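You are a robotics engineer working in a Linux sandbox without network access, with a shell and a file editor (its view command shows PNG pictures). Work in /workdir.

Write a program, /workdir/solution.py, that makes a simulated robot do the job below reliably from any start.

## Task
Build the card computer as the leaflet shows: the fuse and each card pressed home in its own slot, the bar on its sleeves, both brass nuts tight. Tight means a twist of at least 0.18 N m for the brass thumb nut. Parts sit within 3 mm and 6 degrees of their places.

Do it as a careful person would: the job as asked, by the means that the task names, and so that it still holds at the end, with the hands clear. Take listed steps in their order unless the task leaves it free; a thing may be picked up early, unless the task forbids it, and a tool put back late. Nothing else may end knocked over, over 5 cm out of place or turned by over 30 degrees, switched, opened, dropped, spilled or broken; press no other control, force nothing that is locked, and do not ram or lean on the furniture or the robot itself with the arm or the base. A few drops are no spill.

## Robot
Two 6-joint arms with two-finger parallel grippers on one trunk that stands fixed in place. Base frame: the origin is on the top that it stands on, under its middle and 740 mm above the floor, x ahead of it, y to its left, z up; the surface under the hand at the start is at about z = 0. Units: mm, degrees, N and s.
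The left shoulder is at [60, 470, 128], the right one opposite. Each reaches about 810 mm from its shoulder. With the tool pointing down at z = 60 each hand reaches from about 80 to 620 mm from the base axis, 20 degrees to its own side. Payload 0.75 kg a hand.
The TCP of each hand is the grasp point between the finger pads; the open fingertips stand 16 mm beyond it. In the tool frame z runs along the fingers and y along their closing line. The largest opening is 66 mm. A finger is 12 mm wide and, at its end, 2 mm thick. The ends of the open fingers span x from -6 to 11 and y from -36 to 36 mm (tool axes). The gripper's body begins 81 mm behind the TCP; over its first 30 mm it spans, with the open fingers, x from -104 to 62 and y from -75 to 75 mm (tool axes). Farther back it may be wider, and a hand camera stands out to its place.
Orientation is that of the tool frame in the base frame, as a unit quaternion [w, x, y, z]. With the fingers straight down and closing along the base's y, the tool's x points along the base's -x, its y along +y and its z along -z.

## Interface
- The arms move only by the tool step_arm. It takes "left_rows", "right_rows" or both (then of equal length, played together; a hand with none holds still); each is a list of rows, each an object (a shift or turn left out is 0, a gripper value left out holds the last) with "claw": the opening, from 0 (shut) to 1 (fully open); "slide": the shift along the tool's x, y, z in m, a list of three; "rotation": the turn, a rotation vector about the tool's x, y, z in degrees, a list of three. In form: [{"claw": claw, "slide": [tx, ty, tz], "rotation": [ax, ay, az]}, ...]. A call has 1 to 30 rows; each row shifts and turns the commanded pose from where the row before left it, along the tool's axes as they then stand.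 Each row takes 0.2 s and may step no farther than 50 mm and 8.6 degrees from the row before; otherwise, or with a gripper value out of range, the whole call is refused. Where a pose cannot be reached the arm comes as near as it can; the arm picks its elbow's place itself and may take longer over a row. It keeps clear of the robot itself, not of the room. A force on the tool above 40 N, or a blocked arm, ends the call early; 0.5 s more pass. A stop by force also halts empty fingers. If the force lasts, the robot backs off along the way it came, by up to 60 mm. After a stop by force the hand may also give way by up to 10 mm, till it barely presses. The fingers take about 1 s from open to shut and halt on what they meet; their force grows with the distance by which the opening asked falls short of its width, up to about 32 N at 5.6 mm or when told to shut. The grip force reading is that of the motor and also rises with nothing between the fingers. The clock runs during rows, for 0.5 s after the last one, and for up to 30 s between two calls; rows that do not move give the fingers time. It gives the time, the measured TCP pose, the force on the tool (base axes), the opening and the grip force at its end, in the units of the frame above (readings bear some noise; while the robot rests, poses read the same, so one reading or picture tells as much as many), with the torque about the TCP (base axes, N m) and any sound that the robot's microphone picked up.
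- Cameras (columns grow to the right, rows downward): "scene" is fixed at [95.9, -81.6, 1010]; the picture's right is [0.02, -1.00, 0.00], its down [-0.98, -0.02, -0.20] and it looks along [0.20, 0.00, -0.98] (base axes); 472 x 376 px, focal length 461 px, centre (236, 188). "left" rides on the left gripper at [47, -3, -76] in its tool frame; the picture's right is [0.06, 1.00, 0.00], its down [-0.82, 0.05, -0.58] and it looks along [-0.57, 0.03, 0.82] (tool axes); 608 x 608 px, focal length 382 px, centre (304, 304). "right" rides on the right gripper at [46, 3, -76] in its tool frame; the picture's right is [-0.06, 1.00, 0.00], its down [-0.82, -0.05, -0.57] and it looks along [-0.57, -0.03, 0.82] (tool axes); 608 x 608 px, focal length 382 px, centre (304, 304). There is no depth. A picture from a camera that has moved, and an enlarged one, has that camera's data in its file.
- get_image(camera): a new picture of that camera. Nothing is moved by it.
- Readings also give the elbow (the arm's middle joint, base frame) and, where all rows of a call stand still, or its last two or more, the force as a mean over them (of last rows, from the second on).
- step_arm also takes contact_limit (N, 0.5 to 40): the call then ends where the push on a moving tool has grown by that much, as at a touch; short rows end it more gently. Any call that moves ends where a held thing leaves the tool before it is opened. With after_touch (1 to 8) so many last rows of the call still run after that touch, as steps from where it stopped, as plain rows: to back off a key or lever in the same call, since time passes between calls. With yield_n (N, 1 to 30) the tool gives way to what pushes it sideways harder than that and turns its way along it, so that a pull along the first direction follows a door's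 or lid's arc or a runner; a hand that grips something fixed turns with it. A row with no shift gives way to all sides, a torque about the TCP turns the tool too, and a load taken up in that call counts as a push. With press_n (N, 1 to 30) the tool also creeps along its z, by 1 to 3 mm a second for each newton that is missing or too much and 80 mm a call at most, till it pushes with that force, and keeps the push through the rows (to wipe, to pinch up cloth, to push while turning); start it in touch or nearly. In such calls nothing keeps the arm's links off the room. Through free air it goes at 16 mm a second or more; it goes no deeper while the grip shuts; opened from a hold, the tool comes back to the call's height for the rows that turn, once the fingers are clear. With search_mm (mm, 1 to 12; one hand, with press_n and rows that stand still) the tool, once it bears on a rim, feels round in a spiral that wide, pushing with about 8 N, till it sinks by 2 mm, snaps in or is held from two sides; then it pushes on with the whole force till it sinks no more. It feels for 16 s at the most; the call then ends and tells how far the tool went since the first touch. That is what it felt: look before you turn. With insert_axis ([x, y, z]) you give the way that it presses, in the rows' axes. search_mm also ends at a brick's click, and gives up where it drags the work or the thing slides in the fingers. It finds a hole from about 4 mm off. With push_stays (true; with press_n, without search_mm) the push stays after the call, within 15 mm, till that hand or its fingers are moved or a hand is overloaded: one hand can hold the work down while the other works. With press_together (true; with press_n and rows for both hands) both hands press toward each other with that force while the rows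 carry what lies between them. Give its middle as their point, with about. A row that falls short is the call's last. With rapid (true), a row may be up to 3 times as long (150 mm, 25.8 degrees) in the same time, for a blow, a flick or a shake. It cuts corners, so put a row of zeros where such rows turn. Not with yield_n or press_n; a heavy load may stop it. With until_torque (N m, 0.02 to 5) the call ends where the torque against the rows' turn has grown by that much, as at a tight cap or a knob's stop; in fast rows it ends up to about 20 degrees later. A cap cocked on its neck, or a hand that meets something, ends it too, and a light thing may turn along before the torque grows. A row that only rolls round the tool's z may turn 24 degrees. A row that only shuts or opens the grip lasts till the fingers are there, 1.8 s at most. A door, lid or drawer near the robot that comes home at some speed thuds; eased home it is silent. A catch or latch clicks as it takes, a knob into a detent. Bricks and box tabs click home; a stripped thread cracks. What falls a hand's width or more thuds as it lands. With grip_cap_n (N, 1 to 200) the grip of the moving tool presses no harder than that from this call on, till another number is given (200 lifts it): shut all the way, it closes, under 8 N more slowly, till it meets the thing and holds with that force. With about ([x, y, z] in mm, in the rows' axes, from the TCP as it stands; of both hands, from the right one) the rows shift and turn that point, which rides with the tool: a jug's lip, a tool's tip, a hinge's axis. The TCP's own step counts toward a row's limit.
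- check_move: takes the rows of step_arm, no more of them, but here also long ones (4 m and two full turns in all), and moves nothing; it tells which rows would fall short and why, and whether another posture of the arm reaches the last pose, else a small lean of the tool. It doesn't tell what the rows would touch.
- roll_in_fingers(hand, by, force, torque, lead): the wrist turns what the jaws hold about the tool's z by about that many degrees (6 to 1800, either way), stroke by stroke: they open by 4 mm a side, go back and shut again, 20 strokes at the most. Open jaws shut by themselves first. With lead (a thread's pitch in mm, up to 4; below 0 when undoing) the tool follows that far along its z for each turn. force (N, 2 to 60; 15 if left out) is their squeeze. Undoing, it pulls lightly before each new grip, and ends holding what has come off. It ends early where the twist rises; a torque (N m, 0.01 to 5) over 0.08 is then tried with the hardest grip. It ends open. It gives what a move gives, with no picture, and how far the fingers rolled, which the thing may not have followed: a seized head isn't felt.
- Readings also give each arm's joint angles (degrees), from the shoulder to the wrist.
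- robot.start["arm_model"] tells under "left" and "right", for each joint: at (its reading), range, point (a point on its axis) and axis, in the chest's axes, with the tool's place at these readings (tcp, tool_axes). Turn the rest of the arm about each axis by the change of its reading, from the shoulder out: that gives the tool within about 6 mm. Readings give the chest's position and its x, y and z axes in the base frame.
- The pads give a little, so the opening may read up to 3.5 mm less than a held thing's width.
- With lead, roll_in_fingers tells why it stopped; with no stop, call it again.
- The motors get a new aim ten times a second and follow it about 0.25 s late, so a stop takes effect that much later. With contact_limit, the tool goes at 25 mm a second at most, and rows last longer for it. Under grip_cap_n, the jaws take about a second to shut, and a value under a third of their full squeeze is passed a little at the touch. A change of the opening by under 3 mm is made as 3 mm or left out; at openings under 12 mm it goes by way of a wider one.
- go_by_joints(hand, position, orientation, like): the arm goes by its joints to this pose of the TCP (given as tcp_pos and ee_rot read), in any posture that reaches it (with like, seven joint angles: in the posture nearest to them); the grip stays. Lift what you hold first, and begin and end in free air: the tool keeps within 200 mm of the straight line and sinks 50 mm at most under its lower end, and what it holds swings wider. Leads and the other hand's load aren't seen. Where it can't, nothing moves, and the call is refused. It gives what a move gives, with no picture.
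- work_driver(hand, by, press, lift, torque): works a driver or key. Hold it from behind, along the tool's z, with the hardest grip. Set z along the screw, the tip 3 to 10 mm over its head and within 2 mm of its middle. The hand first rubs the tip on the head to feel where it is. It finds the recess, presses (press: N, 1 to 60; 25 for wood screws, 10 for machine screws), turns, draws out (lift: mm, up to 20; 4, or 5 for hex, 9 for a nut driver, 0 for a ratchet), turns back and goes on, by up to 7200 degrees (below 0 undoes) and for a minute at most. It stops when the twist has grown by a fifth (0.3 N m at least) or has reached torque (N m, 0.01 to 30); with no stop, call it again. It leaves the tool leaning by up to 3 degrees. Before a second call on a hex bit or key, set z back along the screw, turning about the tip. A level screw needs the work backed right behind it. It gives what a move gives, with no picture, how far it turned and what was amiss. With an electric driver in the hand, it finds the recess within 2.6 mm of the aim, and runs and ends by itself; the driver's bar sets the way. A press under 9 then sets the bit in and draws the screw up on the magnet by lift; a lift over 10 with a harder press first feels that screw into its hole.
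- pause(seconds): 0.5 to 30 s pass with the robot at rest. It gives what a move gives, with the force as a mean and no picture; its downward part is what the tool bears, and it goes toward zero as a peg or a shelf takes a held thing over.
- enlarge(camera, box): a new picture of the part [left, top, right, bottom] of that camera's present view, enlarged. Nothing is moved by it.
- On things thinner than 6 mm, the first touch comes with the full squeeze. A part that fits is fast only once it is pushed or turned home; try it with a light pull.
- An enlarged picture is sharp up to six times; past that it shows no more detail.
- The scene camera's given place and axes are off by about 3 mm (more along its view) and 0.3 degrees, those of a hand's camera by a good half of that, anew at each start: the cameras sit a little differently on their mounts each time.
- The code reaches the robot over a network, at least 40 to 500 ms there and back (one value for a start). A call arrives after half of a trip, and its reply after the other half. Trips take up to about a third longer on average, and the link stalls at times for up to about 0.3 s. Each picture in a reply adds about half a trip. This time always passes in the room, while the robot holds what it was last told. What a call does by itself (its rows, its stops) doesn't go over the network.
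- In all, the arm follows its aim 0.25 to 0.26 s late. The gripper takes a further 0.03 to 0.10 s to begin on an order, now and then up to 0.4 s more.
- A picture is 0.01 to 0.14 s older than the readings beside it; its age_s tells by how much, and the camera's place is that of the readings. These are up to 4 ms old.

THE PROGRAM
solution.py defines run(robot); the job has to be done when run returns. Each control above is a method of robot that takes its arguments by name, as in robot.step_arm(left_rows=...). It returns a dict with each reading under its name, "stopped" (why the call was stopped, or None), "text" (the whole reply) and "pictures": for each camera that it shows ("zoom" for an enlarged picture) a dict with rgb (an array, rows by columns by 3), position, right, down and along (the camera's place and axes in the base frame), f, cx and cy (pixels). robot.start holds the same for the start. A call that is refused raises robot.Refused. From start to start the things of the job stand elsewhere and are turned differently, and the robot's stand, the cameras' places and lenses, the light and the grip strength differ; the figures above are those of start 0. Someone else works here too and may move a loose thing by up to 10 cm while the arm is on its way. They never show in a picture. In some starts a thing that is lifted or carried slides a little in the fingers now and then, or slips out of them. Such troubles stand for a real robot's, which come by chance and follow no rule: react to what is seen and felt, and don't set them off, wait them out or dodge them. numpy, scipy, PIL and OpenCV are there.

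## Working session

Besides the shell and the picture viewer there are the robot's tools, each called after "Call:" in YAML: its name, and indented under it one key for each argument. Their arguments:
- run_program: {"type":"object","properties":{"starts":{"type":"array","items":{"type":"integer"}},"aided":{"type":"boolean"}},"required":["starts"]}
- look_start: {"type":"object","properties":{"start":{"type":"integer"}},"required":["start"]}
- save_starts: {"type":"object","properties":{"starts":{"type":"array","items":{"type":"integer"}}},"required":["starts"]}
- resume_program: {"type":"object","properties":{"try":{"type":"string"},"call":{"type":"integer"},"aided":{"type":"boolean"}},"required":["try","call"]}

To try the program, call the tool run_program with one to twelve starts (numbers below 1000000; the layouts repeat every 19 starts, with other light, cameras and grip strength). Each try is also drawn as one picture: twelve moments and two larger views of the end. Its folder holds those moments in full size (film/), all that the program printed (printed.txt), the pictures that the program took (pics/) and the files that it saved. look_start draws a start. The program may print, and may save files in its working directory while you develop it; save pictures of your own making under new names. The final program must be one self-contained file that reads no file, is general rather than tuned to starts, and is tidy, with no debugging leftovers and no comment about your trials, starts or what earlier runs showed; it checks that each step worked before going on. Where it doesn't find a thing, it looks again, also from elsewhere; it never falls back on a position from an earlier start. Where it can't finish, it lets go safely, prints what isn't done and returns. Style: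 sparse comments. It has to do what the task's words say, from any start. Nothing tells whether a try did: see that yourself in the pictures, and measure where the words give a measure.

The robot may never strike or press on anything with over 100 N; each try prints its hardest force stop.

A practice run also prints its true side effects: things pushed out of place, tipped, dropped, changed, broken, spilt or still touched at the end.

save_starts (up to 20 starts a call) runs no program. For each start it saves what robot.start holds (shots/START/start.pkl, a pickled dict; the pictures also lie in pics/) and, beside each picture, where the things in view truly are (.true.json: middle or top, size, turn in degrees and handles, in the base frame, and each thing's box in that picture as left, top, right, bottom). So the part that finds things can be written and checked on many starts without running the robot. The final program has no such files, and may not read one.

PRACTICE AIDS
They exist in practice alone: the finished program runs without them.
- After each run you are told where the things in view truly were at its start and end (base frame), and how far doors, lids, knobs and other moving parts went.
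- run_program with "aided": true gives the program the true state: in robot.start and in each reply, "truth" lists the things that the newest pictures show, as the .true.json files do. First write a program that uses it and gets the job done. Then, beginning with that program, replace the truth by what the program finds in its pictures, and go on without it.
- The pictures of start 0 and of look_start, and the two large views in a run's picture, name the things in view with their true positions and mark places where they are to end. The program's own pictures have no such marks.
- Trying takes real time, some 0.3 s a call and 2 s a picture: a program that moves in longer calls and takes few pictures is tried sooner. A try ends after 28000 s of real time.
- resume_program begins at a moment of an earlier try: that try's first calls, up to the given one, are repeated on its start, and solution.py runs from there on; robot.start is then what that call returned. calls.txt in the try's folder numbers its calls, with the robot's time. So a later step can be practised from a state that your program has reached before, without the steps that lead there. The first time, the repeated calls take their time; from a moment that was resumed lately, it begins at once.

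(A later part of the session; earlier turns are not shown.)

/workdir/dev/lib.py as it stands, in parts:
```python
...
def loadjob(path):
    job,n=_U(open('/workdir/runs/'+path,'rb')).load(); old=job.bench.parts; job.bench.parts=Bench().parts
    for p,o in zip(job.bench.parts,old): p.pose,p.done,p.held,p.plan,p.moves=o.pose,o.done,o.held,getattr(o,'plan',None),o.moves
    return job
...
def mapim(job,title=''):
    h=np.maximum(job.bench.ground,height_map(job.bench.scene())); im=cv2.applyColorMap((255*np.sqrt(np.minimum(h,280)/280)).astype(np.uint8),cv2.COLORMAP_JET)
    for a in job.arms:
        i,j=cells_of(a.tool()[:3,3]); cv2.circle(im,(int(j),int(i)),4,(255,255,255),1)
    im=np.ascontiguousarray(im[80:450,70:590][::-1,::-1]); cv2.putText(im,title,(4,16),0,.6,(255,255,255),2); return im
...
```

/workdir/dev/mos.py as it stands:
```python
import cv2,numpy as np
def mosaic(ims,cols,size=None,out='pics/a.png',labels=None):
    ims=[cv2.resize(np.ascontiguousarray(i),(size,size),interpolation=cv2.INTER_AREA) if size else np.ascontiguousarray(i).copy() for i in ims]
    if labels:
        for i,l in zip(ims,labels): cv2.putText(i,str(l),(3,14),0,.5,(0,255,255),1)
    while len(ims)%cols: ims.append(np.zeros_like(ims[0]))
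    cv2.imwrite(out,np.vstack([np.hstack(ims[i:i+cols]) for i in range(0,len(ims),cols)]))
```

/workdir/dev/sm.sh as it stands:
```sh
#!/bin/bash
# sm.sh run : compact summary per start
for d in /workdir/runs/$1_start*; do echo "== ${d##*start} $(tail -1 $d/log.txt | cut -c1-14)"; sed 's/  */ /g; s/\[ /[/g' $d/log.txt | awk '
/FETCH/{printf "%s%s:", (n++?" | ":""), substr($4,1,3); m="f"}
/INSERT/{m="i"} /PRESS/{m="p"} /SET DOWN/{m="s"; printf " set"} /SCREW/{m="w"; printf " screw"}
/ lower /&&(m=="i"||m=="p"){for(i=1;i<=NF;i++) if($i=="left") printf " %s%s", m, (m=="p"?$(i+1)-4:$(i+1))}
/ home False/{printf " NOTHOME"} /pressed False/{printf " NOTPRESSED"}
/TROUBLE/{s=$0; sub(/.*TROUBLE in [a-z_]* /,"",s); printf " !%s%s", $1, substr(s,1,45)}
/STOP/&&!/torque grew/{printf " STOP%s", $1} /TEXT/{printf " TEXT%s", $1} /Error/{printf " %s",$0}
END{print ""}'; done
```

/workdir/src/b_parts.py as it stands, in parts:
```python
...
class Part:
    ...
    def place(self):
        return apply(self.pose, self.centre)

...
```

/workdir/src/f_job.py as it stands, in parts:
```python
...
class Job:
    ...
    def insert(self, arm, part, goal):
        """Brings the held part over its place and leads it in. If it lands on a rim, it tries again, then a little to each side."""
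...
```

Call:
run_program:
  starts: [58,59,60,61,62,64,66,67,68,73,75]

```text
start 58: the program ran to its end; ended at 1739 s after 978 calls; force stops 0; side effects: none; picture: runs/042_start58/film.png
truly, at the start (base frame, mm): holding bar middle [282.0, -267.0, 18.0], turned -89.0 degrees; spacer sleeve middle [382.0, 119.0, 46.0], turned 74.0 degrees; spacer sleeve middle [369.0, 74.0, 46.0], turned 74.0 degrees; processor card middle [231.0, 17.0, 44.0], turned -92.0 degrees; memory card middle [135.0, 20.0, 44.0], turned -92.0 degrees; program card middle [295.0, 14.0, 44.0], turned -92.0 degrees; video card middle [167.0, 19.0, 44.0], turned -92.0 degrees; sound card middle [263.0, 15.0, 44.0], turned -92.0 degrees; serial card middle [199.0, 18.0, 44.0], turned -92.0 degrees; green blade fuse middle [444.0, -149.0, 4.0], turned -174.0 degrees; brass thumb nut middle [420.0, -356.0, 7.0], turned 129.0 degrees; brass thumb nut middle [236.0, -366.0, 7.0], turned 38.0 degrees; black thumb nut middle [285.0, 205.0, 79.0], turned -90.0 degrees; pink card holder middle [216.0, 17.0, 18.0], turned -92.0 degrees; pink peg holder middle [368.0, 70.0, 13.0], turned -106.0 degrees; pink bar rest middle [282.0, -267.0, 7.0], turned -89.0 degrees
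truly, at the end (base frame, mm): holding bar middle [291.0, -147.0, 94.0], turned -90.0 degrees; spacer sleeve middle [178.0, -148.0, 50.0], turned 54.0 degrees; spacer sleeve middle [402.0, -148.0, 50.0], turned 164.0 degrees; processor card middle [210.0, -148.0, 52.0], turned -90.0 degrees; memory card middle [242.0, -148.0, 52.0], turned -90.0 degrees; program card middle [274.0, -147.0, 52.0], turned -90.0 degrees; video card middle [306.0, -147.0, 52.0], turned -90.0 degrees; sound card middle [338.0, -147.0, 52.0], turned -90.0 degrees; serial card middle [370.0, -148.0, 52.0], turned -90.0 degrees; green blade fuse middle [178.0, -190.0, 30.0], turned 90.0 degrees; brass thumb nut middle [178.0, -147.0, 105.0], turned 85.0 degrees; brass thumb nut middle [402.0, -147.0, 105.0], turned 40.0 degrees; black thumb nut middle [285.0, 321.0, 79.0], turned -90.0 degrees; burnt regulator module middle [240.0, 412.0, 29.0], turned -90.0 degrees; pink module holder middle [235.0, 415.0, 11.0], turned -90.0 degrees; power supply cover middle [285.0, 263.0, 53.0], turned -90.0 degrees
The computer is built.

start 59: the program ran to its end; ended at 2980 s after 1676 calls; force stops 0; side effects: none; picture: runs/042_start59/film.png
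truly, at the start (base frame, mm): holding bar middle [286.0, -262.0, 18.0], turned -98.0 degrees; spacer sleeve middle [436.0, 133.0, 46.0], turned 79.0 degrees; spacer sleeve middle [427.0, 88.0, 46.0], turned 79.0 degrees; processor card middle [289.0, 90.0, 44.0], turned -102.0 degrees; memory card middle [195.0, 110.0, 44.0], turned -102.0 degrees; program card middle [352.0, 78.0, 44.0], turned -102.0 degrees; video card middle [226.0, 103.0, 44.0], turned -102.0 degrees; sound card middle [320.0, 84.0, 44.0], turned -102.0 degrees; serial card middle [258.0, 97.0, 44.0], turned -102.0 degrees; green blade fuse middle [217.0, -183.0, 4.0], turned 0.0 degrees; brass thumb nut middle [134.0, -161.0, 7.0], turned 100.0 degrees; brass thumb nut middle [161.0, -51.0, 7.0], turned -51.0 degrees; black thumb nut middle [335.0, 255.0, 79.0], turned -90.0 degrees; pink card holder middle [274.0, 93.0, 18.0], turned -102.0 degrees; pink peg holder middle [426.0, 84.0, 13.0], turned -101.0 degrees; pink bar rest middle [286.0, -262.0, 7.0], turned -98.0 degrees
truly, at the end (base frame, mm): holding bar middle [341.0, -97.0, 94.0], turned -90.0 degrees; spacer sleeve middle [228.0, -97.0, 50.0], turned -38.0 degrees; spacer sleeve middle [453.0, -98.0, 50.0], turned 173.0 degrees; processor card middle [260.0, -98.0, 52.0], turned -90.0 degrees; memory card middle [292.0, -97.0, 52.0], turned -90.0 degrees; program card middle [324.0, -97.0, 52.0], turned -90.0 degrees; video card middle [356.0, -98.0, 52.0], turned -90.0 degrees; sound card middle [388.0, -98.0, 52.0], turned -90.0 degrees; serial card middle [420.0, -98.0, 52.0], turned -90.0 degrees; green blade fuse middle [228.0, -140.0, 31.0], turned 90.0 degrees; brass thumb nut middle [452.0, -98.0, 105.0], turned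 27.0 degrees; brass thumb nut middle [228.0, -97.0, 105.0], turned 25.0 degrees; black thumb nut middle [335.0, 371.0, 79.0], turned -90.0 degrees; burnt regulator module middle [290.0, 462.0, 29.0], turned -90.0 degrees; power supply cover middle [335.0, 313.0, 53.0], turned -90.0 degrees; black thumb nut middle [335.0, 255.0, 79.0], turned -90.0 degrees
Trouble: the fingers lost the nut.
Trouble: the nut could not be picked up.
Trouble: the nut could not be picked up.
Trouble: the nut doesn't come tight.
Trouble: the nut is not where it was.
Trouble: the nut doesn't come tight.
Stopped: the nut was given up.
Not done: nut.

start 60: the program ran to its end; ended at 2180 s after 1111 calls; force stops 0; side effects: none; picture: runs/042_start60/film.png
truly, at the start (base frame, mm): holding bar middle [265.0, -229.0, 18.0], turned -101.0 degrees; spacer sleeve middle [440.0, 161.0, 46.0], turned 107.0 degrees; spacer sleeve middle [454.0, 117.0, 46.0], turned 107.0 degrees; processor card middle [315.0, 86.0, 44.0], turned -94.0 degrees; memory card middle [219.0, 93.0, 44.0], turned -94.0 degrees; program card middle [379.0, 81.0, 44.0], turned -94.0 degrees; video card middle [251.0, 91.0, 44.0], turned -94.0 degrees; sound card middle [347.0, 84.0, 44.0], turned -94.0 degrees; serial card middle [283.0, 89.0, 44.0], turned -94.0 degrees; green blade fuse middle [470.0, 225.0, 4.0], turned 41.0 degrees; brass thumb nut middle [427.0, -343.0, 7.0], turned -11.0 degrees; brass thumb nut middle [362.0, -336.0, 7.0], turned 25.0 degrees; black thumb nut middle [335.0, 255.0, 79.0], turned -90.0 degrees; power supply cover middle [335.0, 313.0, 53.0], turned -90.0 degrees; black thumb nut middle [335.0, 371.0, 79.0], turned -90.0 degrees; pink card holder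 middle [300.0, 87.0, 18.0], turned -94.0 degrees
truly, at the end (base frame, mm): holding bar middle [341.0, -97.0, 94.0], turned -90.0 degrees; spacer sleeve middle [228.0, -97.0, 50.0], turned 3.0 degrees; spacer sleeve middle [452.0, -98.0, 50.0], turned -169.0 degrees; processor card middle [260.0, -97.0, 52.0], turned -90.0 degrees; memory card middle [292.0, -97.0, 52.0], turned -90.0 degrees; program card middle [324.0, -97.0, 52.0], turned -90.0 degrees; video card middle [356.0, -97.0, 52.0], turned -90.0 degrees; sound card middle [388.0, -97.0, 52.0], turned -90.0 degrees; serial card middle [420.0, -98.0, 52.0], turned -90.0 degrees; green blade fuse middle [228.0, -139.0, 31.0], turned 90.0 degrees; brass thumb nut middle [228.0, -97.0, 105.0], turned 9.0 degrees; brass thumb nut middle [452.0, -97.0, 105.0], turned -17.0 degrees; black thumb nut middle [335.0, 371.0, 79.0], turned -90.0 degrees; power supply cover middle [335.0, 313.0, 53.0], turned -90.0 degrees; black thumb nut middle [335.0, 255.0, 79.0], turned -90.0 degrees; pink module holder middle [285.0, 466.0, 11.0], turned -90.0 degrees
The computer is built.

start 61: the program ran to its end; ended at 1725 s after 1060 calls; force stops 0; side effects: none; picture: runs/042_start61/film.png
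truly, at the start (base frame, mm): holding bar middle [291.0, -296.0, 18.0], turned -93.0 degrees; spacer sleeve middle [399.0, 63.0, 46.0], turned 92.0 degrees; spacer sleeve middle [401.0, 18.0, 46.0], turned 92.0 degrees; processor card middle [286.0, 27.0, 44.0], turned -90.0 degrees; memory card middle [190.0, 26.0, 44.0], turned -90.0 degrees; program card middle [350.0, 27.0, 44.0], turned -90.0 degrees; video card middle [222.0, 26.0, 44.0], turned -90.0 degrees; sound card middle [318.0, 27.0, 44.0], turned -90.0 degrees; serial card middle [254.0, 26.0, 44.0], turned -90.0 degrees; green blade fuse middle [96.0, -46.0, 4.0], turned 127.0 degrees; brass thumb nut middle [82.0, -187.0, 7.0], turned -146.0 degrees; brass thumb nut middle [141.0, -370.0, 7.0], turned 73.0 degrees; red scrap tray middle [355.0, 432.0, 14.0], turned -90.0 degrees; black thumb nut middle [285.0, 321.0, 79.0], turned -90.0 degrees; pink bar rest middle [291.0, -296.0, 7.0], turned -93.0 degrees; power supply leaflet middle [564.0, 312.0, 133.0], turned -90.0 degrees
truly, at the end (base frame, mm): holding bar middle [289.0, -148.0, 94.0], turned -90.0 degrees; spacer sleeve middle [178.0, -148.0, 50.0], turned 142.0 degrees; spacer sleeve middle [402.0, -148.0, 50.0], turned 23.0 degrees; processor card middle [210.0, -148.0, 52.0], turned -90.0 degrees; memory card middle [242.0, -147.0, 52.0], turned -90.0 degrees; program card middle [274.0, -148.0, 52.0], turned -90.0 degrees; video card middle [306.0, -147.0, 52.0], turned -90.0 degrees; sound card middle [338.0, -148.0, 52.0], turned -90.0 degrees; serial card middle [370.0, -148.0, 52.0], turned -90.0 degrees; green blade fuse middle [178.0, -190.0, 31.0], turned 90.0 degrees; brass thumb nut middle [402.0, -147.0, 105.0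], turned 161.0 degrees; brass thumb nut middle [178.0, -148.0, 105.0], turned 88.0 degrees; black thumb nut middle [285.0, 321.0, 79.0], turned -90.0 degrees; power supply cover middle [285.0, 263.0, 53.0], turned -90.0 degrees; black thumb nut middle [285.0, 205.0, 79.0], turned -90.0 degrees; power supply chassis middle [285.0, 263.0, 42.0], turned -90.0 degrees
Trouble: the fuse is not where it was.
The computer is built.

start 62: the program ran to its end; ended at 2064 s after 1203 calls; force stops 0; side effects: none; picture: runs/042_start62/film.png
truly, at the start (base frame, mm): holding bar middle [188.0, -288.0, 18.0], turned -97.0 degrees; spacer sleeve middle [346.0, 112.0, 46.0], turned 89.0 degrees; spacer sleeve middle [345.0, 66.0, 46.0], turned 89.0 degrees; processor card middle [212.0, 14.0, 44.0], turned -88.0 degrees; memory card middle [116.0, 10.0, 44.0], turned -88.0 degrees; program card middle [276.0, 16.0, 44.0], turned -88.0 degrees; video card middle [148.0, 11.0, 44.0], turned -88.0 degrees; sound card middle [244.0, 15.0, 44.0], turned -88.0 degrees; serial card middle [180.0, 13.0, 44.0], turned -88.0 degrees; green blade fuse middle [195.0, 113.0, 4.0], turned 161.0 degrees; brass thumb nut middle [15.0, -331.0, 7.0], turned -169.0 degrees; brass thumb nut middle [84.0, -167.0, 7.0], turned -34.0 degrees; computer leaflet middle [521.0, -206.0, 133.0], turned -100.0 degrees; pink peg holder middle [345.0, 62.0, 13.0], turned -91.0 degrees; black thumb nut middle [235.0, 205.0, 79.0], turned -90.0 degrees; pink card holder middle [197.0, 13.0, 18.0], turned -88.0 degrees
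truly, at the end (base frame, mm): holding bar middle [240.0, -147.0, 94.0], turned -90.0 degrees; spacer sleeve middle [128.0, -148.0, 50.0], turned 28.0 degrees; spacer sleeve middle [351.0, -148.0, 50.0], turned -22.0 degrees; processor card middle [160.0, -148.0, 52.0], turned -90.0 degrees; memory card middle [192.0, -147.0, 52.0], turned -90.0 degrees; program card middle [224.0, -147.0, 52.0], turned -90.0 degrees; video card middle [256.0, -147.0, 52.0], turned -90.0 degrees; sound card middle [288.0, -147.0, 52.0], turned -90.0 degrees; serial card middle [320.0, -148.0, 52.0], turned -90.0 degrees; green blade fuse middle [128.0, -190.0, 31.0], turned 90.0 degrees; brass thumb nut middle [352.0, -147.0, 105.0], turned 90.0 degrees; brass thumb nut middle [128.0, -147.0, 105.0], turned 155.0 degrees; black thumb nut middle [235.0, 321.0, 79.0], turned -90.0 degrees; burnt regulator module middle [190.0, 412.0, 29.0], turned -90.0 degrees; power supply cover middle [235.0, 263.0, 53.0], turned -90.0 degrees; pink module holder middle [185.0, 415.0, 11.0], turned -90.0 degrees
Trouble: the left arm cannot rise.
Trouble: the fuse is not where it was.
Trouble: the nut is not where it was.
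The computer is built.

start 64: the program ran to its end; ended at 1814 s after 998 calls; force stops 0; side effects: none; picture: runs/042_start64/film.png
truly, at the start (base frame, mm): holding bar middle [352.0, -353.0, 18.0], turned -97.0 degrees; spacer sleeve middle [376.0, 31.0, 46.0], turned 112.0 degrees; spacer sleeve middle [393.0, -12.0, 46.0], turned 112.0 degrees; processor card middle [231.0, -32.0, 44.0], turned -86.0 degrees; memory card middle [135.0, -39.0, 44.0], turned -86.0 degrees; program card middle [294.0, -28.0, 44.0], turned -86.0 degrees; video card middle [167.0, -37.0, 44.0], turned -86.0 degrees; sound card middle [263.0, -30.0, 44.0], turned -86.0 degrees; serial card middle [199.0, -34.0, 44.0], turned -86.0 degrees; green blade fuse middle [542.0, -28.0, 4.0], turned -160.0 degrees; brass thumb nut middle [128.0, -186.0, 7.0], turned 82.0 degrees; brass thumb nut middle [133.0, -352.0, 7.0], turned 138.0 degrees; red scrap tray middle [405.0, 383.0, 14.0], turned -90.0 degrees; pink bar rest middle [352.0, -353.0, 7.0], turned -97.0 degrees; burnt regulator module middle [290.0, 363.0, 29.0], turned -90.0 degrees; black thumb nut middle [335.0, 271.0, 79.0], turned -90.0 degrees
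truly, at the end (base frame, mm): holding bar middle [341.0, -197.0, 94.0], turned -90.0 degrees; spacer sleeve middle [228.0, -197.0, 50.0], turned 127.0 degrees; spacer sleeve middle [452.0, -197.0, 50.0], turned 95.0 degrees; processor card middle [260.0, -198.0, 52.0], turned -90.0 degrees; memory card middle [292.0, -197.0, 52.0], turned -90.0 degrees; program card middle [324.0, -198.0, 52.0], turned -90.0 degrees; video card middle [356.0, -197.0, 52.0], turned -90.0 degrees; sound card middle [388.0, -197.0, 52.0], turned -90.0 degrees; serial card middle [420.0, -197.0, 52.0], turned -90.0 degrees; green blade fuse middle [228.0, -239.0, 30.0], turned 90.0 degrees; brass thumb nut middle [128.0, -186.0, 7.0], turned 82.0 degrees; brass thumb nut middle [423.0, -373.0, 21.0], turned -7.0 degrees; burnt regulator module middle [290.0, 363.0, 29.0], turned -90.0 degrees; black thumb nut middle [335.0, 271.0, 79.0], turned -90.0 degrees; pink module holder middle [285.0, 366.0, 11.0], turned -90.0 degrees; power supply cover middle [335.0, 213.0, 53.0], turned -90.0 degrees
Trouble: the nut is not where it was.
Trouble: the nut is out of reach.
Trouble: the nut is out of reach.
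Trouble: the nut is out of reach.
Trouble: the nut is out of reach.
Trouble: the nut is out of reach.
Stopped: the nut was given up.
Not done: nut, nut.

start 66: the program ran to its end; ended at 918 s after 543 calls; force stops 1, the hardest at 43 N; side effects: none; picture: runs/042_start66/film.png
truly, at the start (base frame, mm): holding bar middle [325.0, -229.0, 18.0], turned -88.0 degrees; spacer sleeve middle [422.0, 175.0, 46.0], turned 92.0 degrees; spacer sleeve middle [423.0, 129.0, 46.0], turned 92.0 degrees; processor card middle [232.0, 50.0, 44.0], turned -89.0 degrees; memory card middle [136.0, 48.0, 44.0], turned -89.0 degrees; program card middle [296.0, 51.0, 44.0], turned -89.0 degrees; video card middle [168.0, 49.0, 44.0], turned -89.0 degrees; sound card middle [264.0, 51.0, 44.0], turned -89.0 degrees; serial card middle [200.0, 49.0, 44.0], turned -89.0 degrees; green blade fuse middle [395.0, -188.0, 5.0], turned 111.0 degrees; brass thumb nut middle [278.0, -319.0, 7.0], turned 110.0 degrees; brass thumb nut middle [80.0, -206.0, 7.0], turned 149.0 degrees; black thumb nut middle [335.0, 255.0, 79.0], turned -90.0 degrees; pink peg holder middle [423.0, 125.0, 13.0], turned -88.0 degrees; pink card holder middle [217.0, 50.0, 18.0], turned -89.0 degrees; pink bar rest middle [325.0, -229.0, 7.0], turned -88.0 degrees
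truly, at the end (base frame, mm): holding bar middle [325.0, -229.0, 18.0], turned -88.0 degrees; spacer sleeve middle [422.0, 175.0, 46.0], turned 92.0 degrees; spacer sleeve middle [423.0, 129.0, 46.0], turned 92.0 degrees; processor card middle [260.0, -97.0, 52.0], turned -90.0 degrees; memory card middle [118.0, 60.0, 5.0], turned -73.0 degrees; program card middle [366.0, 40.0, 45.0], turned -84.0 degrees; video card middle [356.0, -97.0, 52.0], turned -90.0 degrees; sound card middle [388.0, -98.0, 52.0], turned -90.0 degrees; serial card middle [420.0, -97.0, 52.0], turned -90.0 degrees; green blade fuse middle [395.0, -188.0, 5.0], turned 111.0 degrees; brass thumb nut middle [278.0, -319.0, 7.0], turned 110.0 degrees; brass thumb nut middle [80.0, -206.0, 7.0], turned 149.0 degrees; black thumb nut middle [335.0, 371.0, 79.0], turned -90.0 degrees; burnt regulator module middle [290.0, 463.0, 29.0], turned -90.0 degrees; power supply cover middle [335.0, 313.0, 53.0], turned -90.0 degrees; black thumb nut middle [335.0, 255.0, 79.0], turned -90.0 degrees
Trouble: the right arm was stopped on its way (stopped in row 16 (right hand): the force on the tool passed its limit at 43 N (the readings are from after the stop); the commanded pose is now the measured one).
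Trouble: the memory card cannot be found.
Trouble: the memory card cannot be found.
Trouble: the memory card cannot be found.
Trouble: the memory card cannot be found.
Trouble: the memory card cannot be found.
Stopped: the memory card was given up.
Not done: memory card, program card, fuse, sleeve, sleeve, bar, nut, nut.

start 67: the program ran to its end; ended at 1831 s after 1067 calls; force stops 0; side effects: none; picture: runs/042_start67/film.png
truly, at the start (base frame, mm): holding bar middle [329.0, -235.0, 18.0], turned -94.0 degrees; spacer sleeve middle [459.0, 109.0, 46.0], turned 89.0 degrees; spacer sleeve middle [458.0, 63.0, 46.0], turned 89.0 degrees; processor card middle [331.0, 70.0, 44.0], turned -92.0 degrees; memory card middle [235.0, 72.0, 44.0], turned -92.0 degrees; program card middle [395.0, 68.0, 44.0], turned -92.0 degrees; video card middle [267.0, 71.0, 44.0], turned -92.0 degrees; sound card middle [363.0, 69.0, 44.0], turned -92.0 degrees; serial card middle [299.0, 71.0, 44.0], turned -92.0 degrees; green blade fuse middle [225.0, -29.0, 9.0], turned 179.0 degrees; brass thumb nut middle [57.0, -169.0, 7.0], turned 167.0 degrees; brass thumb nut middle [167.0, -14.0, 7.0], turned -84.0 degrees; pink card holder middle [316.0, 70.0, 18.0], turned -92.0 degrees; black thumb nut middle [335.0, 255.0, 79.0], turned -90.0 degrees; pink bar rest middle [329.0, -235.0, 7.0], turned -94.0 degrees; pink peg holder middle [458.0, 59.0, 13.0], turned -91.0 degrees
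truly, at the end (base frame, mm): holding bar middle [339.0, -97.0, 94.0], turned -90.0 degrees; spacer sleeve middle [228.0, -98.0, 50.0], turned 17.0 degrees; spacer sleeve middle [452.0, -98.0, 50.0], turned 176.0 degrees; processor card middle [260.0, -98.0, 52.0], turned -90.0 degrees; memory card middle [292.0, -97.0, 52.0], turned -90.0 degrees; program card middle [324.0, -97.0, 52.0], turned -90.0 degrees; video card middle [356.0, -98.0, 52.0], turned -90.0 degrees; sound card middle [388.0, -97.0, 52.0], turned -90.0 degrees; serial card middle [420.0, -97.0, 52.0], turned -90.0 degrees; green blade fuse middle [228.0, -140.0, 31.0], turned 90.0 degrees; brass thumb nut middle [452.0, -97.0, 105.0], turned 89.0 degrees; brass thumb nut middle [228.0, -97.0, 105.0], turned -106.0 degrees; power supply cover middle [335.0, 313.0, 53.0], turned -90.0 degrees; black thumb nut middle [335.0, 255.0, 79.0], turned -90.0 degrees; pink bar rest middle [329.0, -235.0, 7.0], turned -94.0 degrees; joystick cover middle [263.0, -702.0, 24.0], turned -93.0 degrees
The computer is built.

start 68: the program ran to its end; ended at 1882 s after 1104 calls; force stops 0; side effects: none; picture: runs/042_start68/film.png
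truly, at the start (base frame, mm): holding bar middle [290.0, -322.0, 18.0], turned -90.0 degrees; spacer sleeve middle [356.0, 22.0, 46.0], turned 109.0 degrees; spacer sleeve middle [371.0, -21.0, 46.0], turned 109.0 degrees; processor card middle [221.0, 3.0, 44.0], turned -104.0 degrees; memory card middle [127.0, 26.0, 44.0], turned -104.0 degrees; program card middle [283.0, -12.0, 44.0], turned -104.0 degrees; video card middle [159.0, 18.0, 44.0], turned -104.0 degrees; sound card middle [252.0, -4.0, 44.0], turned -104.0 degrees; serial card middle [190.0, 11.0, 44.0], turned -104.0 degrees; green blade fuse middle [396.0, -376.0, 4.0], turned 21.0 degrees; brass thumb nut middle [101.0, -283.0, 7.0], turned -16.0 degrees; brass thumb nut middle [137.0, -189.0, 7.0], turned 24.0 degrees; burnt regulator module middle [240.0, 363.0, 29.0], turned -90.0 degrees; black thumb nut middle [285.0, 271.0, 79.0], turned -90.0 degrees; red scrap tray middle [355.0, 383.0, 14.0], turned -90.0 degrees; pink module holder middle [235.0, 366.0, 11.0], turned -90.0 degrees
truly, at the end (base frame, mm): holding bar middle [289.0, -197.0, 94.0], turned -90.0 degrees; spacer sleeve middle [178.0, -197.0, 50.0], turned 140.0 degrees; spacer sleeve middle [402.0, -197.0, 50.0], turned -38.0 degrees; processor card middle [210.0, -197.0, 52.0], turned -90.0 degrees; memory card middle [242.0, -198.0, 52.0], turned -90.0 degrees; program card middle [274.0, -197.0, 52.0], turned -90.0 degrees; video card middle [306.0, -197.0, 52.0], turned -90.0 degrees; sound card middle [338.0, -197.0, 52.0], turned -90.0 degrees; serial card middle [370.0, -197.0, 52.0], turned -90.0 degrees; green blade fuse middle [178.0, -239.0, 30.0], turned 90.0 degrees; brass thumb nut middle [178.0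, -197.0, 105.0], turned -79.0 degrees; brass thumb nut middle [402.0, -197.0, 105.0], turned -69.0 degrees; black thumb nut middle [285.0, 271.0, 79.0], turned -90.0 degrees; pink bar rest middle [290.0, -322.0, 7.0], turned -90.0 degrees; power supply cover middle [285.0, 213.0, 53.0], turned -90.0 degrees; black thumb nut middle [285.0, 155.0, 79.0], turned -90.0 degrees
Trouble: the nut is not where it was.
The computer is built.

start 73: the program ran to its end; ended at 1812 s after 1137 calls; force stops 0; side effects: none; picture: runs/042_start73/film.png
truly, at the start (base frame, mm): holding bar middle [336.0, -360.0, 18.0], turned -99.0 degrees; spacer sleeve middle [426.0, 53.0, 46.0], turned 100.0 degrees; spacer sleeve middle [434.0, 8.0, 46.0], turned 100.0 degrees; processor card middle [276.0, -17.0, 44.0], turned -106.0 degrees; memory card middle [184.0, 10.0, 44.0], turned -106.0 degrees; program card middle [338.0, -35.0, 44.0], turned -106.0 degrees; video card middle [215.0, 1.0, 44.0], turned -106.0 degrees; sound card middle [307.0, -26.0, 44.0], turned -106.0 degrees; serial card middle [246.0, -8.0, 44.0], turned -106.0 degrees; green blade fuse middle [452.0, -178.0, 14.0], turned -113.0 degrees; brass thumb nut middle [161.0, -171.0, 7.0], turned -91.0 degrees; brass thumb nut middle [118.0, -303.0, 7.0], turned 145.0 degrees; burnt regulator module middle [290.0, 362.0, 29.0], turned -90.0 degrees; black thumb nut middle [335.0, 271.0, 79.0], turned -90.0 degrees; pink module holder middle [285.0, 365.0, 11.0], turned -90.0 degrees; red scrap tray middle [405.0, 382.0, 14.0], turned -90.0 degrees
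truly, at the end (base frame, mm): holding bar middle [341.0, -197.0, 94.0], turned -90.0 degrees; spacer sleeve middle [228.0, -197.0, 50.0], turned 37.0 degrees; spacer sleeve middle [451.0, -197.0, 50.0], turned 68.0 degrees; processor card middle [260.0, -197.0, 52.0], turned -90.0 degrees; memory card middle [292.0, -197.0, 52.0], turned -90.0 degrees; program card middle [324.0, -198.0, 52.0], turned -90.0 degrees; video card middle [356.0, -197.0, 52.0], turned -90.0 degrees; sound card middle [388.0, -197.0, 52.0], turned -90.0 degrees; serial card middle [420.0, -197.0, 52.0], turned -90.0 degrees; green blade fuse middle [228.0, -240.0, 31.0], turned 90.0 degrees; brass thumb nut middle [228.0, -198.0, 105.0], turned -172.0 degrees; brass thumb nut middle [452.0, -198.0, 105.0], turned 87.0 degrees; burnt regulator module middle [290.0, 362.0, 29.0], turned -90.0 degrees; black thumb nut middle [335.0, 271.0, 79.0], turned -90.0 degrees; pink module holder middle [285.0, 365.0, 11.0], turned -90.0 degrees; pink bar rest middle [336.0, -360.0, 7.0], turned -99.0 degrees
Trouble: the sleeve doesn't go home.
Trouble: the right arm was stopped on its way (out of reach).
The computer is built.

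start 75: the program ran to its end; ended at 2140 s after 1221 calls; force stops 0; side effects: none; picture: runs/042_start75/film.png
truly, at the start (base frame, mm): holding bar middle [271.0, -279.0, 18.0], turned -98.0 degrees; spacer sleeve middle [331.0, 140.0, 46.0], turned 91.0 degrees; spacer sleeve middle [332.0, 94.0, 46.0], turned 91.0 degrees; processor card middle [190.0, 30.0, 44.0], turned -96.0 degrees; memory card middle [95.0, 40.0, 44.0], turned -96.0 degrees; program card middle [254.0, 24.0, 44.0], turned -96.0 degrees; video card middle [127.0, 37.0, 44.0], turned -96.0 degrees; sound card middle [222.0, 27.0, 44.0], turned -96.0 degrees; serial card middle [158.0, 33.0, 44.0], turned -96.0 degrees; green blade fuse middle [385.0, 177.0, 4.0], turned 99.0 degrees; brass thumb nut middle [82.0, -187.0, 7.0], turned -161.0 degrees; brass thumb nut middle [101.0, -77.0, 7.0], turned 34.0 degrees; black thumb nut middle [285.0, 205.0, 79.0], turned -90.0 degrees; power supply cover middle [285.0, 263.0, 53.0], turned -90.0 degrees; pink peg holder middle [332.0, 90.0, 13.0], turned -89.0 degrees; black thumb nut middle [285.0, 321.0, 79.0], turned -90.0 degrees
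truly, at the end (base frame, mm): holding bar middle [290.0, -147.0, 94.0], turned -90.0 degrees; spacer sleeve middle [178.0, -147.0, 50.0], turned 31.0 degrees; spacer sleeve middle [402.0, -147.0, 50.0], turned 19.0 degrees; processor card middle [210.0, -147.0, 52.0], turned -90.0 degrees; memory card middle [242.0, -147.0, 52.0], turned -90.0 degrees; program card middle [274.0, -148.0, 52.0], turned -90.0 degrees; video card middle [306.0, -148.0, 52.0], turned -90.0 degrees; sound card middle [338.0, -147.0, 52.0], turned -90.0 degrees; serial card middle [370.0, -148.0, 52.0], turned -90.0 degrees; green blade fuse middle [178.0, -189.0, 31.0], turned 90.0 degrees; brass thumb nut middle [402.0, -147.0, 105.0], turned 144.0 degrees; brass thumb nut middle [178.0, -147.0, 105.0], turned -19.0 degrees; black thumb nut middle [285.0, 321.0, 79.0], turned -90.0 degrees; power supply cover middle [285.0, 263.0, 53.0], turned -90.0 degrees; black thumb nut middle [285.0, 205.0, 79.0], turned -90.0 degrees; power supply chassis middle [285.0, 263.0, 42.0], turned -90.0 degrees
Trouble: no clear way for the right arm.
Trouble: the fuse is not where it was.
Trouble: the fuse is not where it was.
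The computer is built.
```

```bash
cd /workdir; dev/sm.sh 042 | cut -c1-900; cat dev/lg.sh
```

```text
== 58 [978 1739s] EN
vid: i-0.1 p-0.1 | sou: i-0.3 p-0.1 | ser: i0.2 p-0.1 | pro: i-0.4 p-0.3 | mem: i0.1 p0 | pro: i-0.5 p-0.2 | fus: set | fus: i-0.0 p-0.5 | sle: i0.0 | sle: i-0.0 | bar: i0.1 | nut: i5.0 screw | nut: i5.1 screw
== 59 [1676 2980s] E
vid: i-0.4 p-0.3 | sou: i-0.1 p-0.4 | ser: i-0.1 p-0.2 | pro: i-0.1 p0 | mem: i-0.1 p0 | pro: i0.5 p-0.1 | fus: i-0.3 p-0.3 | sle: i-0.0 | sle: i-0.3 | bar: i0.1 | nut: i5.4 screw | nut: i10.0 screw TEXT[926 ![930the fingers lost the nut | nut: ![1080the nut could not be picked up | nut: ![1221the nut could not be picked up | nut: set | nut: i0.2 screw ![1440the nut doesn't come tight ![1490the nut is not where it was screw ![1664the nut doesn't come tight ![1673the nut was given up
== 60 [1111 2179s] E
vid: i-0.3 p-0.9 | sou: i0.1 p-0.4 | ser: i-0.1 p-0.8 | pro: i23.3 i0.4 p-0.3 | mem: i0.2 p-0.6 | pro: i-0.3 p-0.4 | fus: set | fus: i-0.3 p-0.9 | sle: i0.4 | sle: i0.3 | bar: i3.1 i0.4 | nut: i5.8 screw | nut: i5.3 screw
== 61 [1060 1725s] E
vid: i0.0 p0.2 | sou: i-0.0 p0.3 | ser: i0.1 p0.3 | pro: i0.0 p0 | mem: i-0.5 p-0.2 | pro: i-0.2 p0 | fus: ![501the fuse is not where it was | fus: i5.5 i0.1 p-0.3 | sle: i0.5 | sle: i0.2 | bar: i0.4 | nut: i5.1 screw | nut: set | nut: i4.6 screw
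== 62 [1203 2064s] E
vid: i0.4 p-0.2 | sou: i-0.1 p-0.5 | ser: i0.1 p-0.4 | pro: i0.8 p-0.4 | mem: i0.2 TEXT[387 ![388the left arm cannot rise TEXT[395 p-0.4 | pro: i0.2 p-0.5 | fus: ![528the fuse is not where it was | fus: set | fus: i-0.0 p-0.7 | sle: i0.2 | sle: i0.4 | bar: i5.9 i2.8 | nut: set | nut: i5.5 screw | nut: ![1027the nut is not where it was | nut: set | nut: i4.4 screw
== 64 [998 1813s] EN
vid: i-0.4 p-0.7 | sou: i-0.3 p-0.7 | ser: i0.1 p-0.6 | pro: i-0.6 p-0.8 | mem: i-0.1 p-0.7 | pro: i-0.6 p-0.6 | fus: set | fus: i-0.3 p-0.7 | sle: i98.8 i-0.4 | sle: i-0.5 | bar: i-0.5 | nut: set | nut: ![850the nut is not where it was | nut: ![885the nut is out of reach | nut: ![914the nut is out of reach | nut: ![942the nut is out of reach | nut: ![970the nut is out of reach | nut: ![998the nut is out of reach ![998the nut was given up
== 66 [543 918s] END
vid: i0.3 p-0.8 | sou: i-0.5 p-1 | ser: i-0.5 p-0.9 | pro: i0.3 p-0.9 | mem: STOP[371 ![371the right arm was stopped on its way (stopped set ![543the memory card was given up
== 67 [1067 1831s] E
fus: set | vid: i-0.3 p-0.5 | sou: i-0.6 p-0.5 | ser: i-0.9 p-0.5 | pro: i-0.3 p-0.3 | mem: i-0.5 p-0.3 | pro: i0.1 p-0.6 | fus: i-0.0 p-0.6 | sle: i-0.1 | sle: i0.5 | bar: i-0.4 | nut: i5.0 screw | nut: i4.8 screw
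== 68 [1104 1882s] E
vid: i-0.8 p-0.8 | sou: i-0.4 p-0.8 | ser: i-0.4 p-0.7 | pro: i10.9 i-1.2 p-1 | mem: i-0.6 p-0.9 | pro: i-0.8 p-0.7 | fus: i-0.4 p-1 | sle: i0.2 | sle: i-0.5 | bar: i5.6 i5.3 i18.4 i0.1 | nut: ![847the nut is not where it was | nut: i5.1 screw | nut: i4.8 screw
== 73 [1137 1812s] E
fus: set | vid: i-0.1 p0 | sou: i6.4 i3.0 i-0.3 p0 | ser: i-0.3 p-0.1 | pro: i-0.2 p0 | mem: i-0.5 p-0.1 | pro: i-0.3 p-0.1 | fus: i-0.2 p-0.3 | sle: i-0.5 NOTHOME ![744the sleeve doesn't go home | sle: TEXT[788 ![789the right arm was stopped on its way (out of  TEXT[792 | sle: i-0.3 | bar: i2.9 | nut: i5.0 screw | nut: i5.3 screw
== 75 [1221 2140s] E
vid: i0.1 p-0.1 | sou: i0.0 p-0.4 | ser: i0.1 p-0.3 | pro: i-0.1 p-0.2 | mem: i-0.4 p-0.3 | pro: i-0.4 p-0.3 | fus: set | fus: ![561no clear way for the right arm set | fus: ![625the fuse is not where it was | fus: ![667the fuse is not where it was | fus: set | fus: i-0.1 p-0.3 | sle: i-0.3 | sle: i-0.3 | bar: i3.1 i0.0 | nut: i5.1 screw | nut: i5.0 screw
#!/bin/bash
# lg.sh run pattern before after [max] [width]: log lines round the first matches
grep -v '  search' /workdir/runs/$1/log.txt | sed 's/  */ /g; s/\[ /[/g' | grep -m${5:-1} -B${3:-5} -A${4:-3} -E "$2" | cut -c1-${6:-170}
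```

```bash
cd /workdir; dev/lg.sh 042_start66 "FETCH memory" 2 26 1 210; sed -n 362,374p runs/042_start66/calls.txt | cut -c1-200
```

```text
[348 571s] pressed True
[348 571s] SNAP i4
[348 571s] FETCH memory card
[348 571s] plan memory card 1.15 right True pick [82.7 37.9 61.4 -1.7 80.3 -5.4] lean 2 put [58.7 19.7 89.8 -0.1 70. -29.3] lean 0 
[350 576s] travel miss [-2.7 1.8 -11.6]
[351 576s] locate right False [0. 0. -0. -0. 0. -0.]
[351 576s] confirm True 0.78 moved [-2.2 -2. -0.9 -0. -0.4 0.1] at [-204.3 145.1 5.7 0.2 -2. 0.3]
[353 581s] settle True 2 [-0.1 0.1 1.1 0.2 -0.2 0.1]
[354 581s] locate right False [0. 0. 0. -0. -0. 0.]
[354 581s] confirm True 0.92 moved [1.3 0. -0.1 0. -0.9 0.3] at [-203.1 145.1 5.5 0.2 -2.9 0.7]
[362 591s] lower 7 [0.5 0.1 0.6 0. -0.1 0.1] left -0.6 F 104/2 97/3 90/2 88/2 85/2 83/3 82/2 [0.6 2.6]
[363 592s] claw 0 10.80 32.70
[369 600s] lift 6 [-0.6 0.5 43.2 -1.1 -0.1 0.2]
[369 600s] INSERT memory card
[371 606s] STOP stopped in row 16 (right hand): the force on the tool passed its limit at 43 N (the readings are from after the stop); the command
[371 606s] TROUBLE in travel the right arm was stopped on its way (stopped in row 16 (right hand): the force on the tool passed its limit at 43 N (the readings are from after the stop); the commanded pose is no
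[371 606s] LET GO memory card True
[373 608s] lift 2 [3. 0.4 9.3 0.3 -0.6 -0.1]
[373 608s] SET DOWN memory card [-203.1 145.1 5.5 0.2 -2.9 0.7]
[375 612s] inspect f009 0.53 86 1 held moved [-2.6 0.1 2.3 0.2 3.6 -0.1] at [-200.7 141.8 51. -4.6 -3.4 0.8]
[377 617s] settle True 2 [0.5 -0.3 2.3 -0.1 -0. -0. ]
[391 634s] lower 14 [0.2 -1.8 -0.7 -0.3 0.1 0. ] left 0.7 F 122/-2 122/-0 119/1 117/2 111/1 108/3 102/3 96/2 90/2 81/0 80/2 79/12 79/12 79/10 [0.5 6.5]
[396 642s] lift 4 [0.4 0.4 28.2 -1.2 0.1 -0.1]
[400 647s] lift 3 [-0.2 0.3 28.4 0.5 0.2 -0. ]
[400 647s] SURVEY
[430 703s] found memNone pro[26 140 73] fus[59 -88 5] sle[82 274 46] sle[83 227 46] bar[-15 -131 18] nut[-62 -221 8] nut[-260 -109 8]
[430 703s] LET GO memory card False
[430 703s] SURVEY
[459 761s] found memNone pro[26 138 73] fus[60 -89 5] sle[82 225 46] sle[83 274 46] bar[-31 -132 18] nut[-62 -221 9] nut[-260 -110 9]
362 591.0 s step_arm
363 592.3 s step_arm
364 593.3 s step_arm
365 594.5 s step_arm
366 595.9 s step_arm
367 597.3 s step_arm
368 599.0 s step_arm
369 600.4 s step_arm
370 602.1 s step_arm
371 605.9 s step_arm
372 606.9 s step_arm
373 608.1 s step_arm
374 611.9 s step_arm
```

View /workdir/runs/042_start66/film.png

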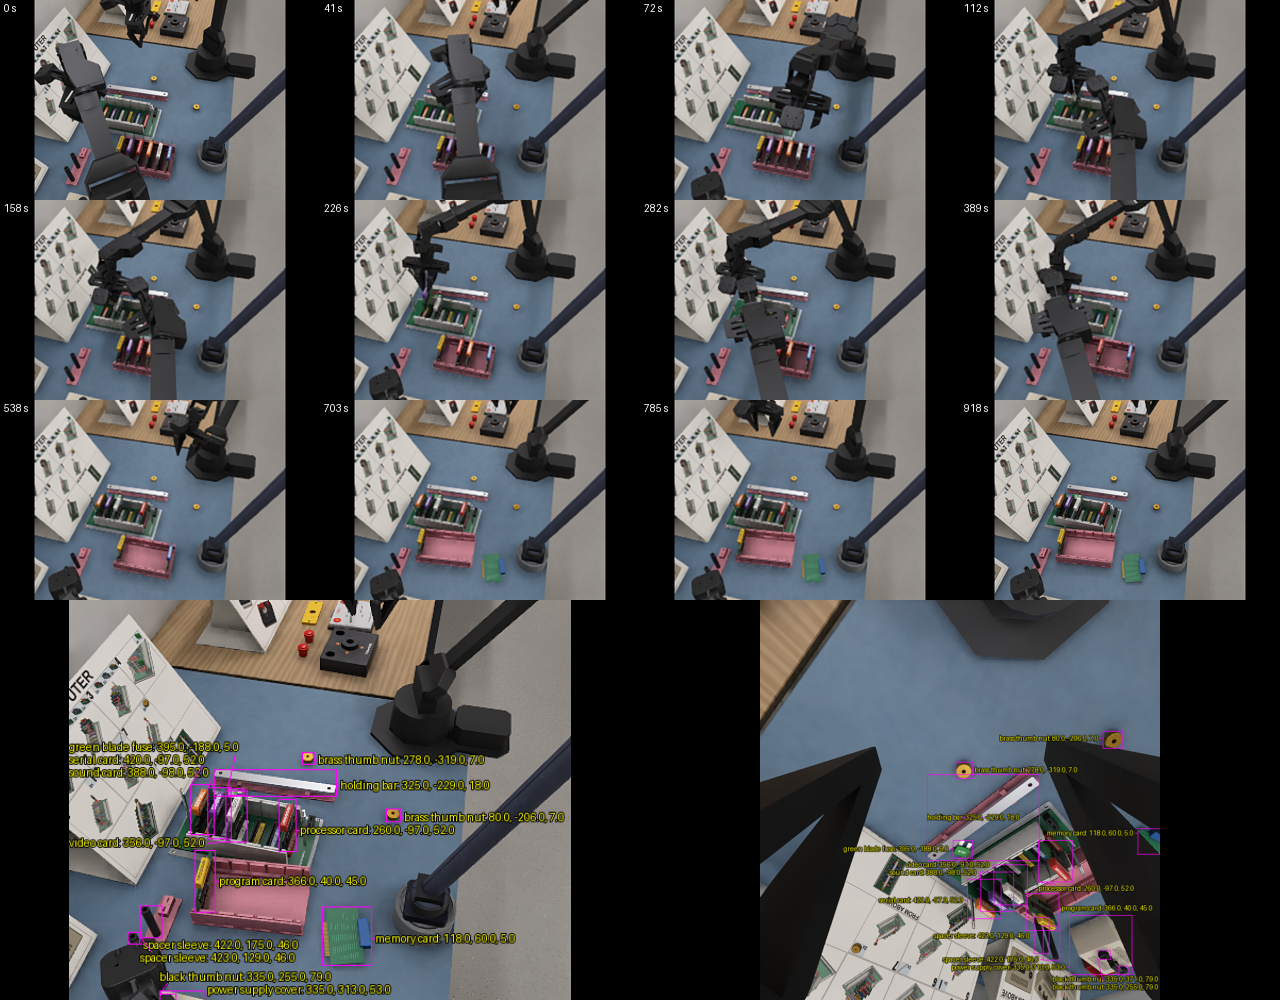

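```bash
cd /workdir/runs/042_start66; awk '$1>=362 && $1<=377 {print $1,"F",$16,$17,$18,"T",$19,$20,$21,"at",$22,$23,$24}' joints.txt; ls film | tr '\n' ' '; ls pics | sed -n 1,200p | awk -F_ '$1>=345 && $1<=400' | tr '\n' ' '; cat > /tmp/t.py <<'EOF'
import sys; sys.path.insert(0,'/workdir/dev')
from lib import *
job=loadjob('042_start66/job_i4.pkl'); b=job.bench
print([(p.name[:3],p.place().round()) for p in b.parts])
cv2.imwrite('/tmp/m.jpg',np.hstack([cv2.resize(mapim(job),None,fx=608/370,fy=608/370)[:608,:800],cv2.imread('/workdir/runs/042_start66/f009.jpg')]))
EOF
cd /workdir/dev; python3 /tmp/t.py
```

```text
362 F 0.2 2.4 2.2 T -0.14 0.05 0.04 at -207.417 147.785 81.861
364 F -1.4 -9.0 -5.6 T 0.19 0.2 -0.01 at -206.671 147.265 83.486
365 F -0.6 -8.1 -5.4 T 0.18 0.24 0.01 at -208.124 147.569 89.411
366 F -0.5 -0.5 -4.2 T -0.08 0.28 0.02 at -208.277 147.676 95.826
367 F -0.6 -5.2 -7.1 T 0.17 0.24 0.0 at -208.204 146.895 101.546
368 F -0.8 -6.9 -7.1 T 0.17 0.25 0.04 at -207.877 149.224 116.46
369 F -0.1 -4.2 -7.1 T 0.15 0.23 0.0 at -207.711 148.193 124.661
370 F -1.5 -13.3 -9.0 T 0.18 0.27 0.0 at -207.022 148.219 204.836
371 F -3.4 -0.8 -0.4 T 0.41 -0.08 -0.07 at -93.038 23.443 187.349
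372 F 0.0 -1.2 -3.4 T 0.25 -0.18 0.04 at -90.015 24.106 191.225
373 F 1.7 -0.7 -3.9 T 0.32 -0.2 0.02 at -90.079 23.863 196.642
374 F 1.8 12.4 1.5 T -0.17 0.02 -0.03 at -205.382 147.341 128.753
376 F 0.1 6.5 1.9 T -0.15 0.07 -0.05 at -207.757 145.181 119.053
377 F -0.1 6.4 1.3 T -0.17 0.07 0.02 at -207.431 144.457 123.291
00_0s.png 01_41s.png 02_72s.png 03_112s.png 04_158s.png 05_226s.png 06_282s.png 07_389s.png 08_538s.png 09_703s.png 10_785s.png 11_918s.png 372_right.json 372_right.png 396_right.json 396_right.png 399_right.json 399_right.png [('vid', array([16.,  0., 81.])), ('sou', array([48.,  0., 81.])), ('ser', array([80.,  0., 81.])), ('pro', array([-80.,   0.,  81.])), ('mem', array([-204.,  147.,   74.])), ('pro', array([-46., 149.,  73.])), ('fus', array([ 60., -89.,   6.])), ('sle', array([ 82., 273.,  46.])), ('sle', array([ 84., 227.,  46.])), ('bar', array([ -15., -131.,   19.])), ('nut', array([ -62., -221.,    9.])), ('nut', array([-260., -109.,    9.]))]
```

View /tmp/m.jpg

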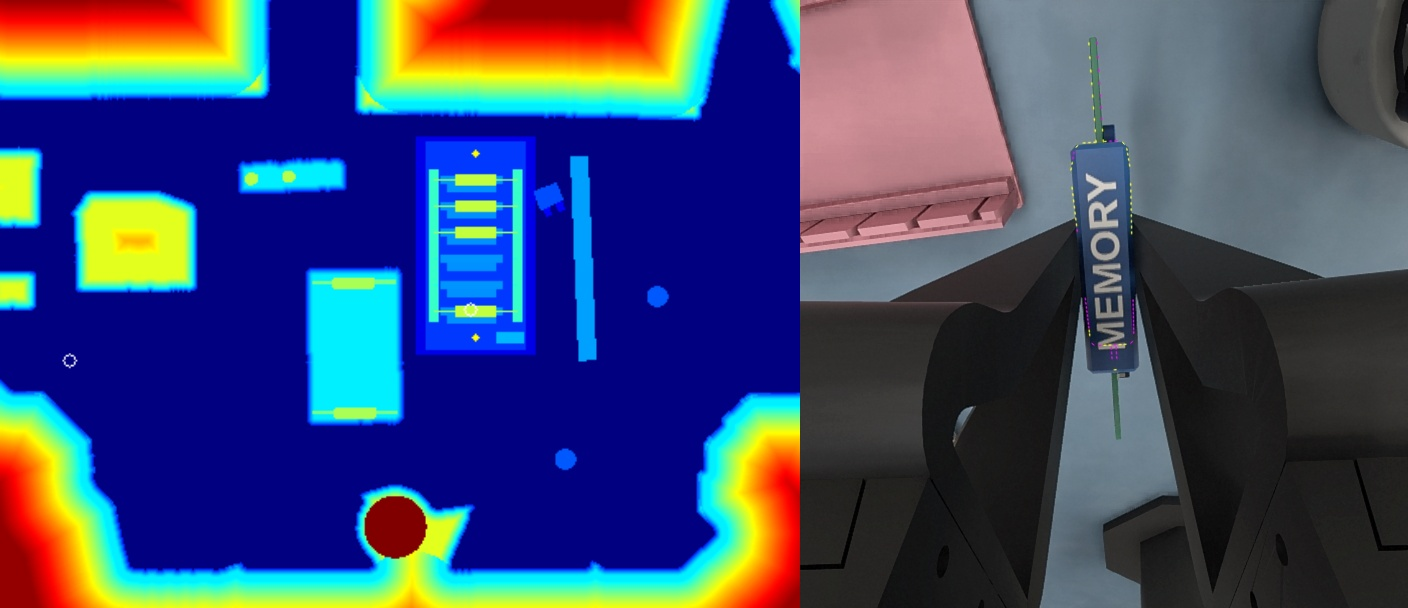

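```bash
cd /workdir; dev/lg.sh 042_start64 "FETCH nut" 0 40 1 190 | grep -v "locate\|  lift\|claw"; echo; dev/lg.sh 042_start64 "SURVEY" 0 1 1 300
```

```text
[814 1433s] FETCH nut
[814 1433s] plan nut 9.45 right False pick [57.5 -12.8 150.3 2. 57.7 -2.2] lean 15 put [4.8 16.9 111.2 20.9 56.1 68.8] lean 15 [82.8 -177.1 0. -0. -0. -135. ]
[819 1449s] confirm True 0.92 moved [0.3 0.1 0.2 0. 0. 0. ] at [-207. -154.8 -0.3 0. -0.1 0. ]
[821 1454s] settle True 2 [0.1 -0.5 0. 0. 0.2 -0.3]
[822 1454s] confirm True 0.89 moved [0. -0.2 0.3 -0.2 -0. -0. ] at [-207. -155. 0. -0.2 -0.1 -0. ]
[828 1464s] lower 5 [-0.6 -0. 0.5 -0.2 0.1 -0.2] left -0.5 F 39/3 33/4 28/3 21/4 18/3 [-0.3 0. ]
[832 1470s] lift 3 [-0.3 -0.6 15.2 -0.7 0.2 0.1]
[832 1470s] SET DOWN nut [82.8 -177.1 0. -0. -0. -135. ]
[837 1484s] settle True 2 [-0.3 -0.1 -2.1 -0. -0.1 0.1]
[841 1490s] lower 4 [-0.5 -0.5 -18. -0.3 0.2 0.6] left 17.8 F 31/15 31/17 31/16 31/8 [3.4 -0.2]
[847 1500s] lift 5 [0.5 0.1 30.8 -1.4 1.3 0.2]
[847 1500s] FETCH nut
[847 1500s] plan nut 0.04 right True pick [13.6 15.4 111.9 2.8 53.1 -1.7] lean 0 put [33.7 25.3 75.3 2.7 79.8 3.6] lean 0 
[850 1507s] confirm False 0.57 moved [0. 0. 0. 0. 0. 0.] at [82.8 -177.1 0. -0. -0. -135. ]
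[850 1507s] TROUBLE in fetch the nut is not where it was
[850 1507s] LET GO nut False
[855 1515s] lift 4 [0.4 0.4 31.3 0. -0.9 -0.1]
[855 1515s] SURVEY
[885 1574s] found nut[-212 12 8] nut[88 -171 10]
[885 1574s] FETCH nut
[885 1574s] plan nut None
[885 1574s] TROUBLE in fetch the nut is out of reach
[885 1574s] LET GO nut False
[885 1574s] SURVEY
[914 1638s] found nut[-212 11 10] nut[91 -174 10]
[914 1638s] FETCH nut
[914 1638s] plan nut None
[914 1638s] TROUBLE in fetch the nut is out of reach
[914 1638s] LET GO nut False
[914 1638s] SURVEY
[942 1697s] found nut[87 -173 10] nut[-212 12 9]
[942 1697s] FETCH nut
[942 1697s] plan nut None
[942 1697s] TROUBLE in fetch the nut is out of reach
[942 1697s] LET GO nut False
[942 1697s] SURVEY
[970 1756s] found nut[-212 12 9] nut[90 -172 10]
[970 1756s] FETCH nut
[970 1756s] plan nut None

[0 0s] SURVEY
[28 61s] found vid[-174 161 73] sou[-78 167 73] ser[-143 163 73] pro[-111 165 73] mem[-207 158 73] pro[-47 170 73] fus[200 175 4] sle[53 186 46] sle[36 228 46] bar[-3 -154 18] nut[-207 -155 9] nut[-212 12 9]
```

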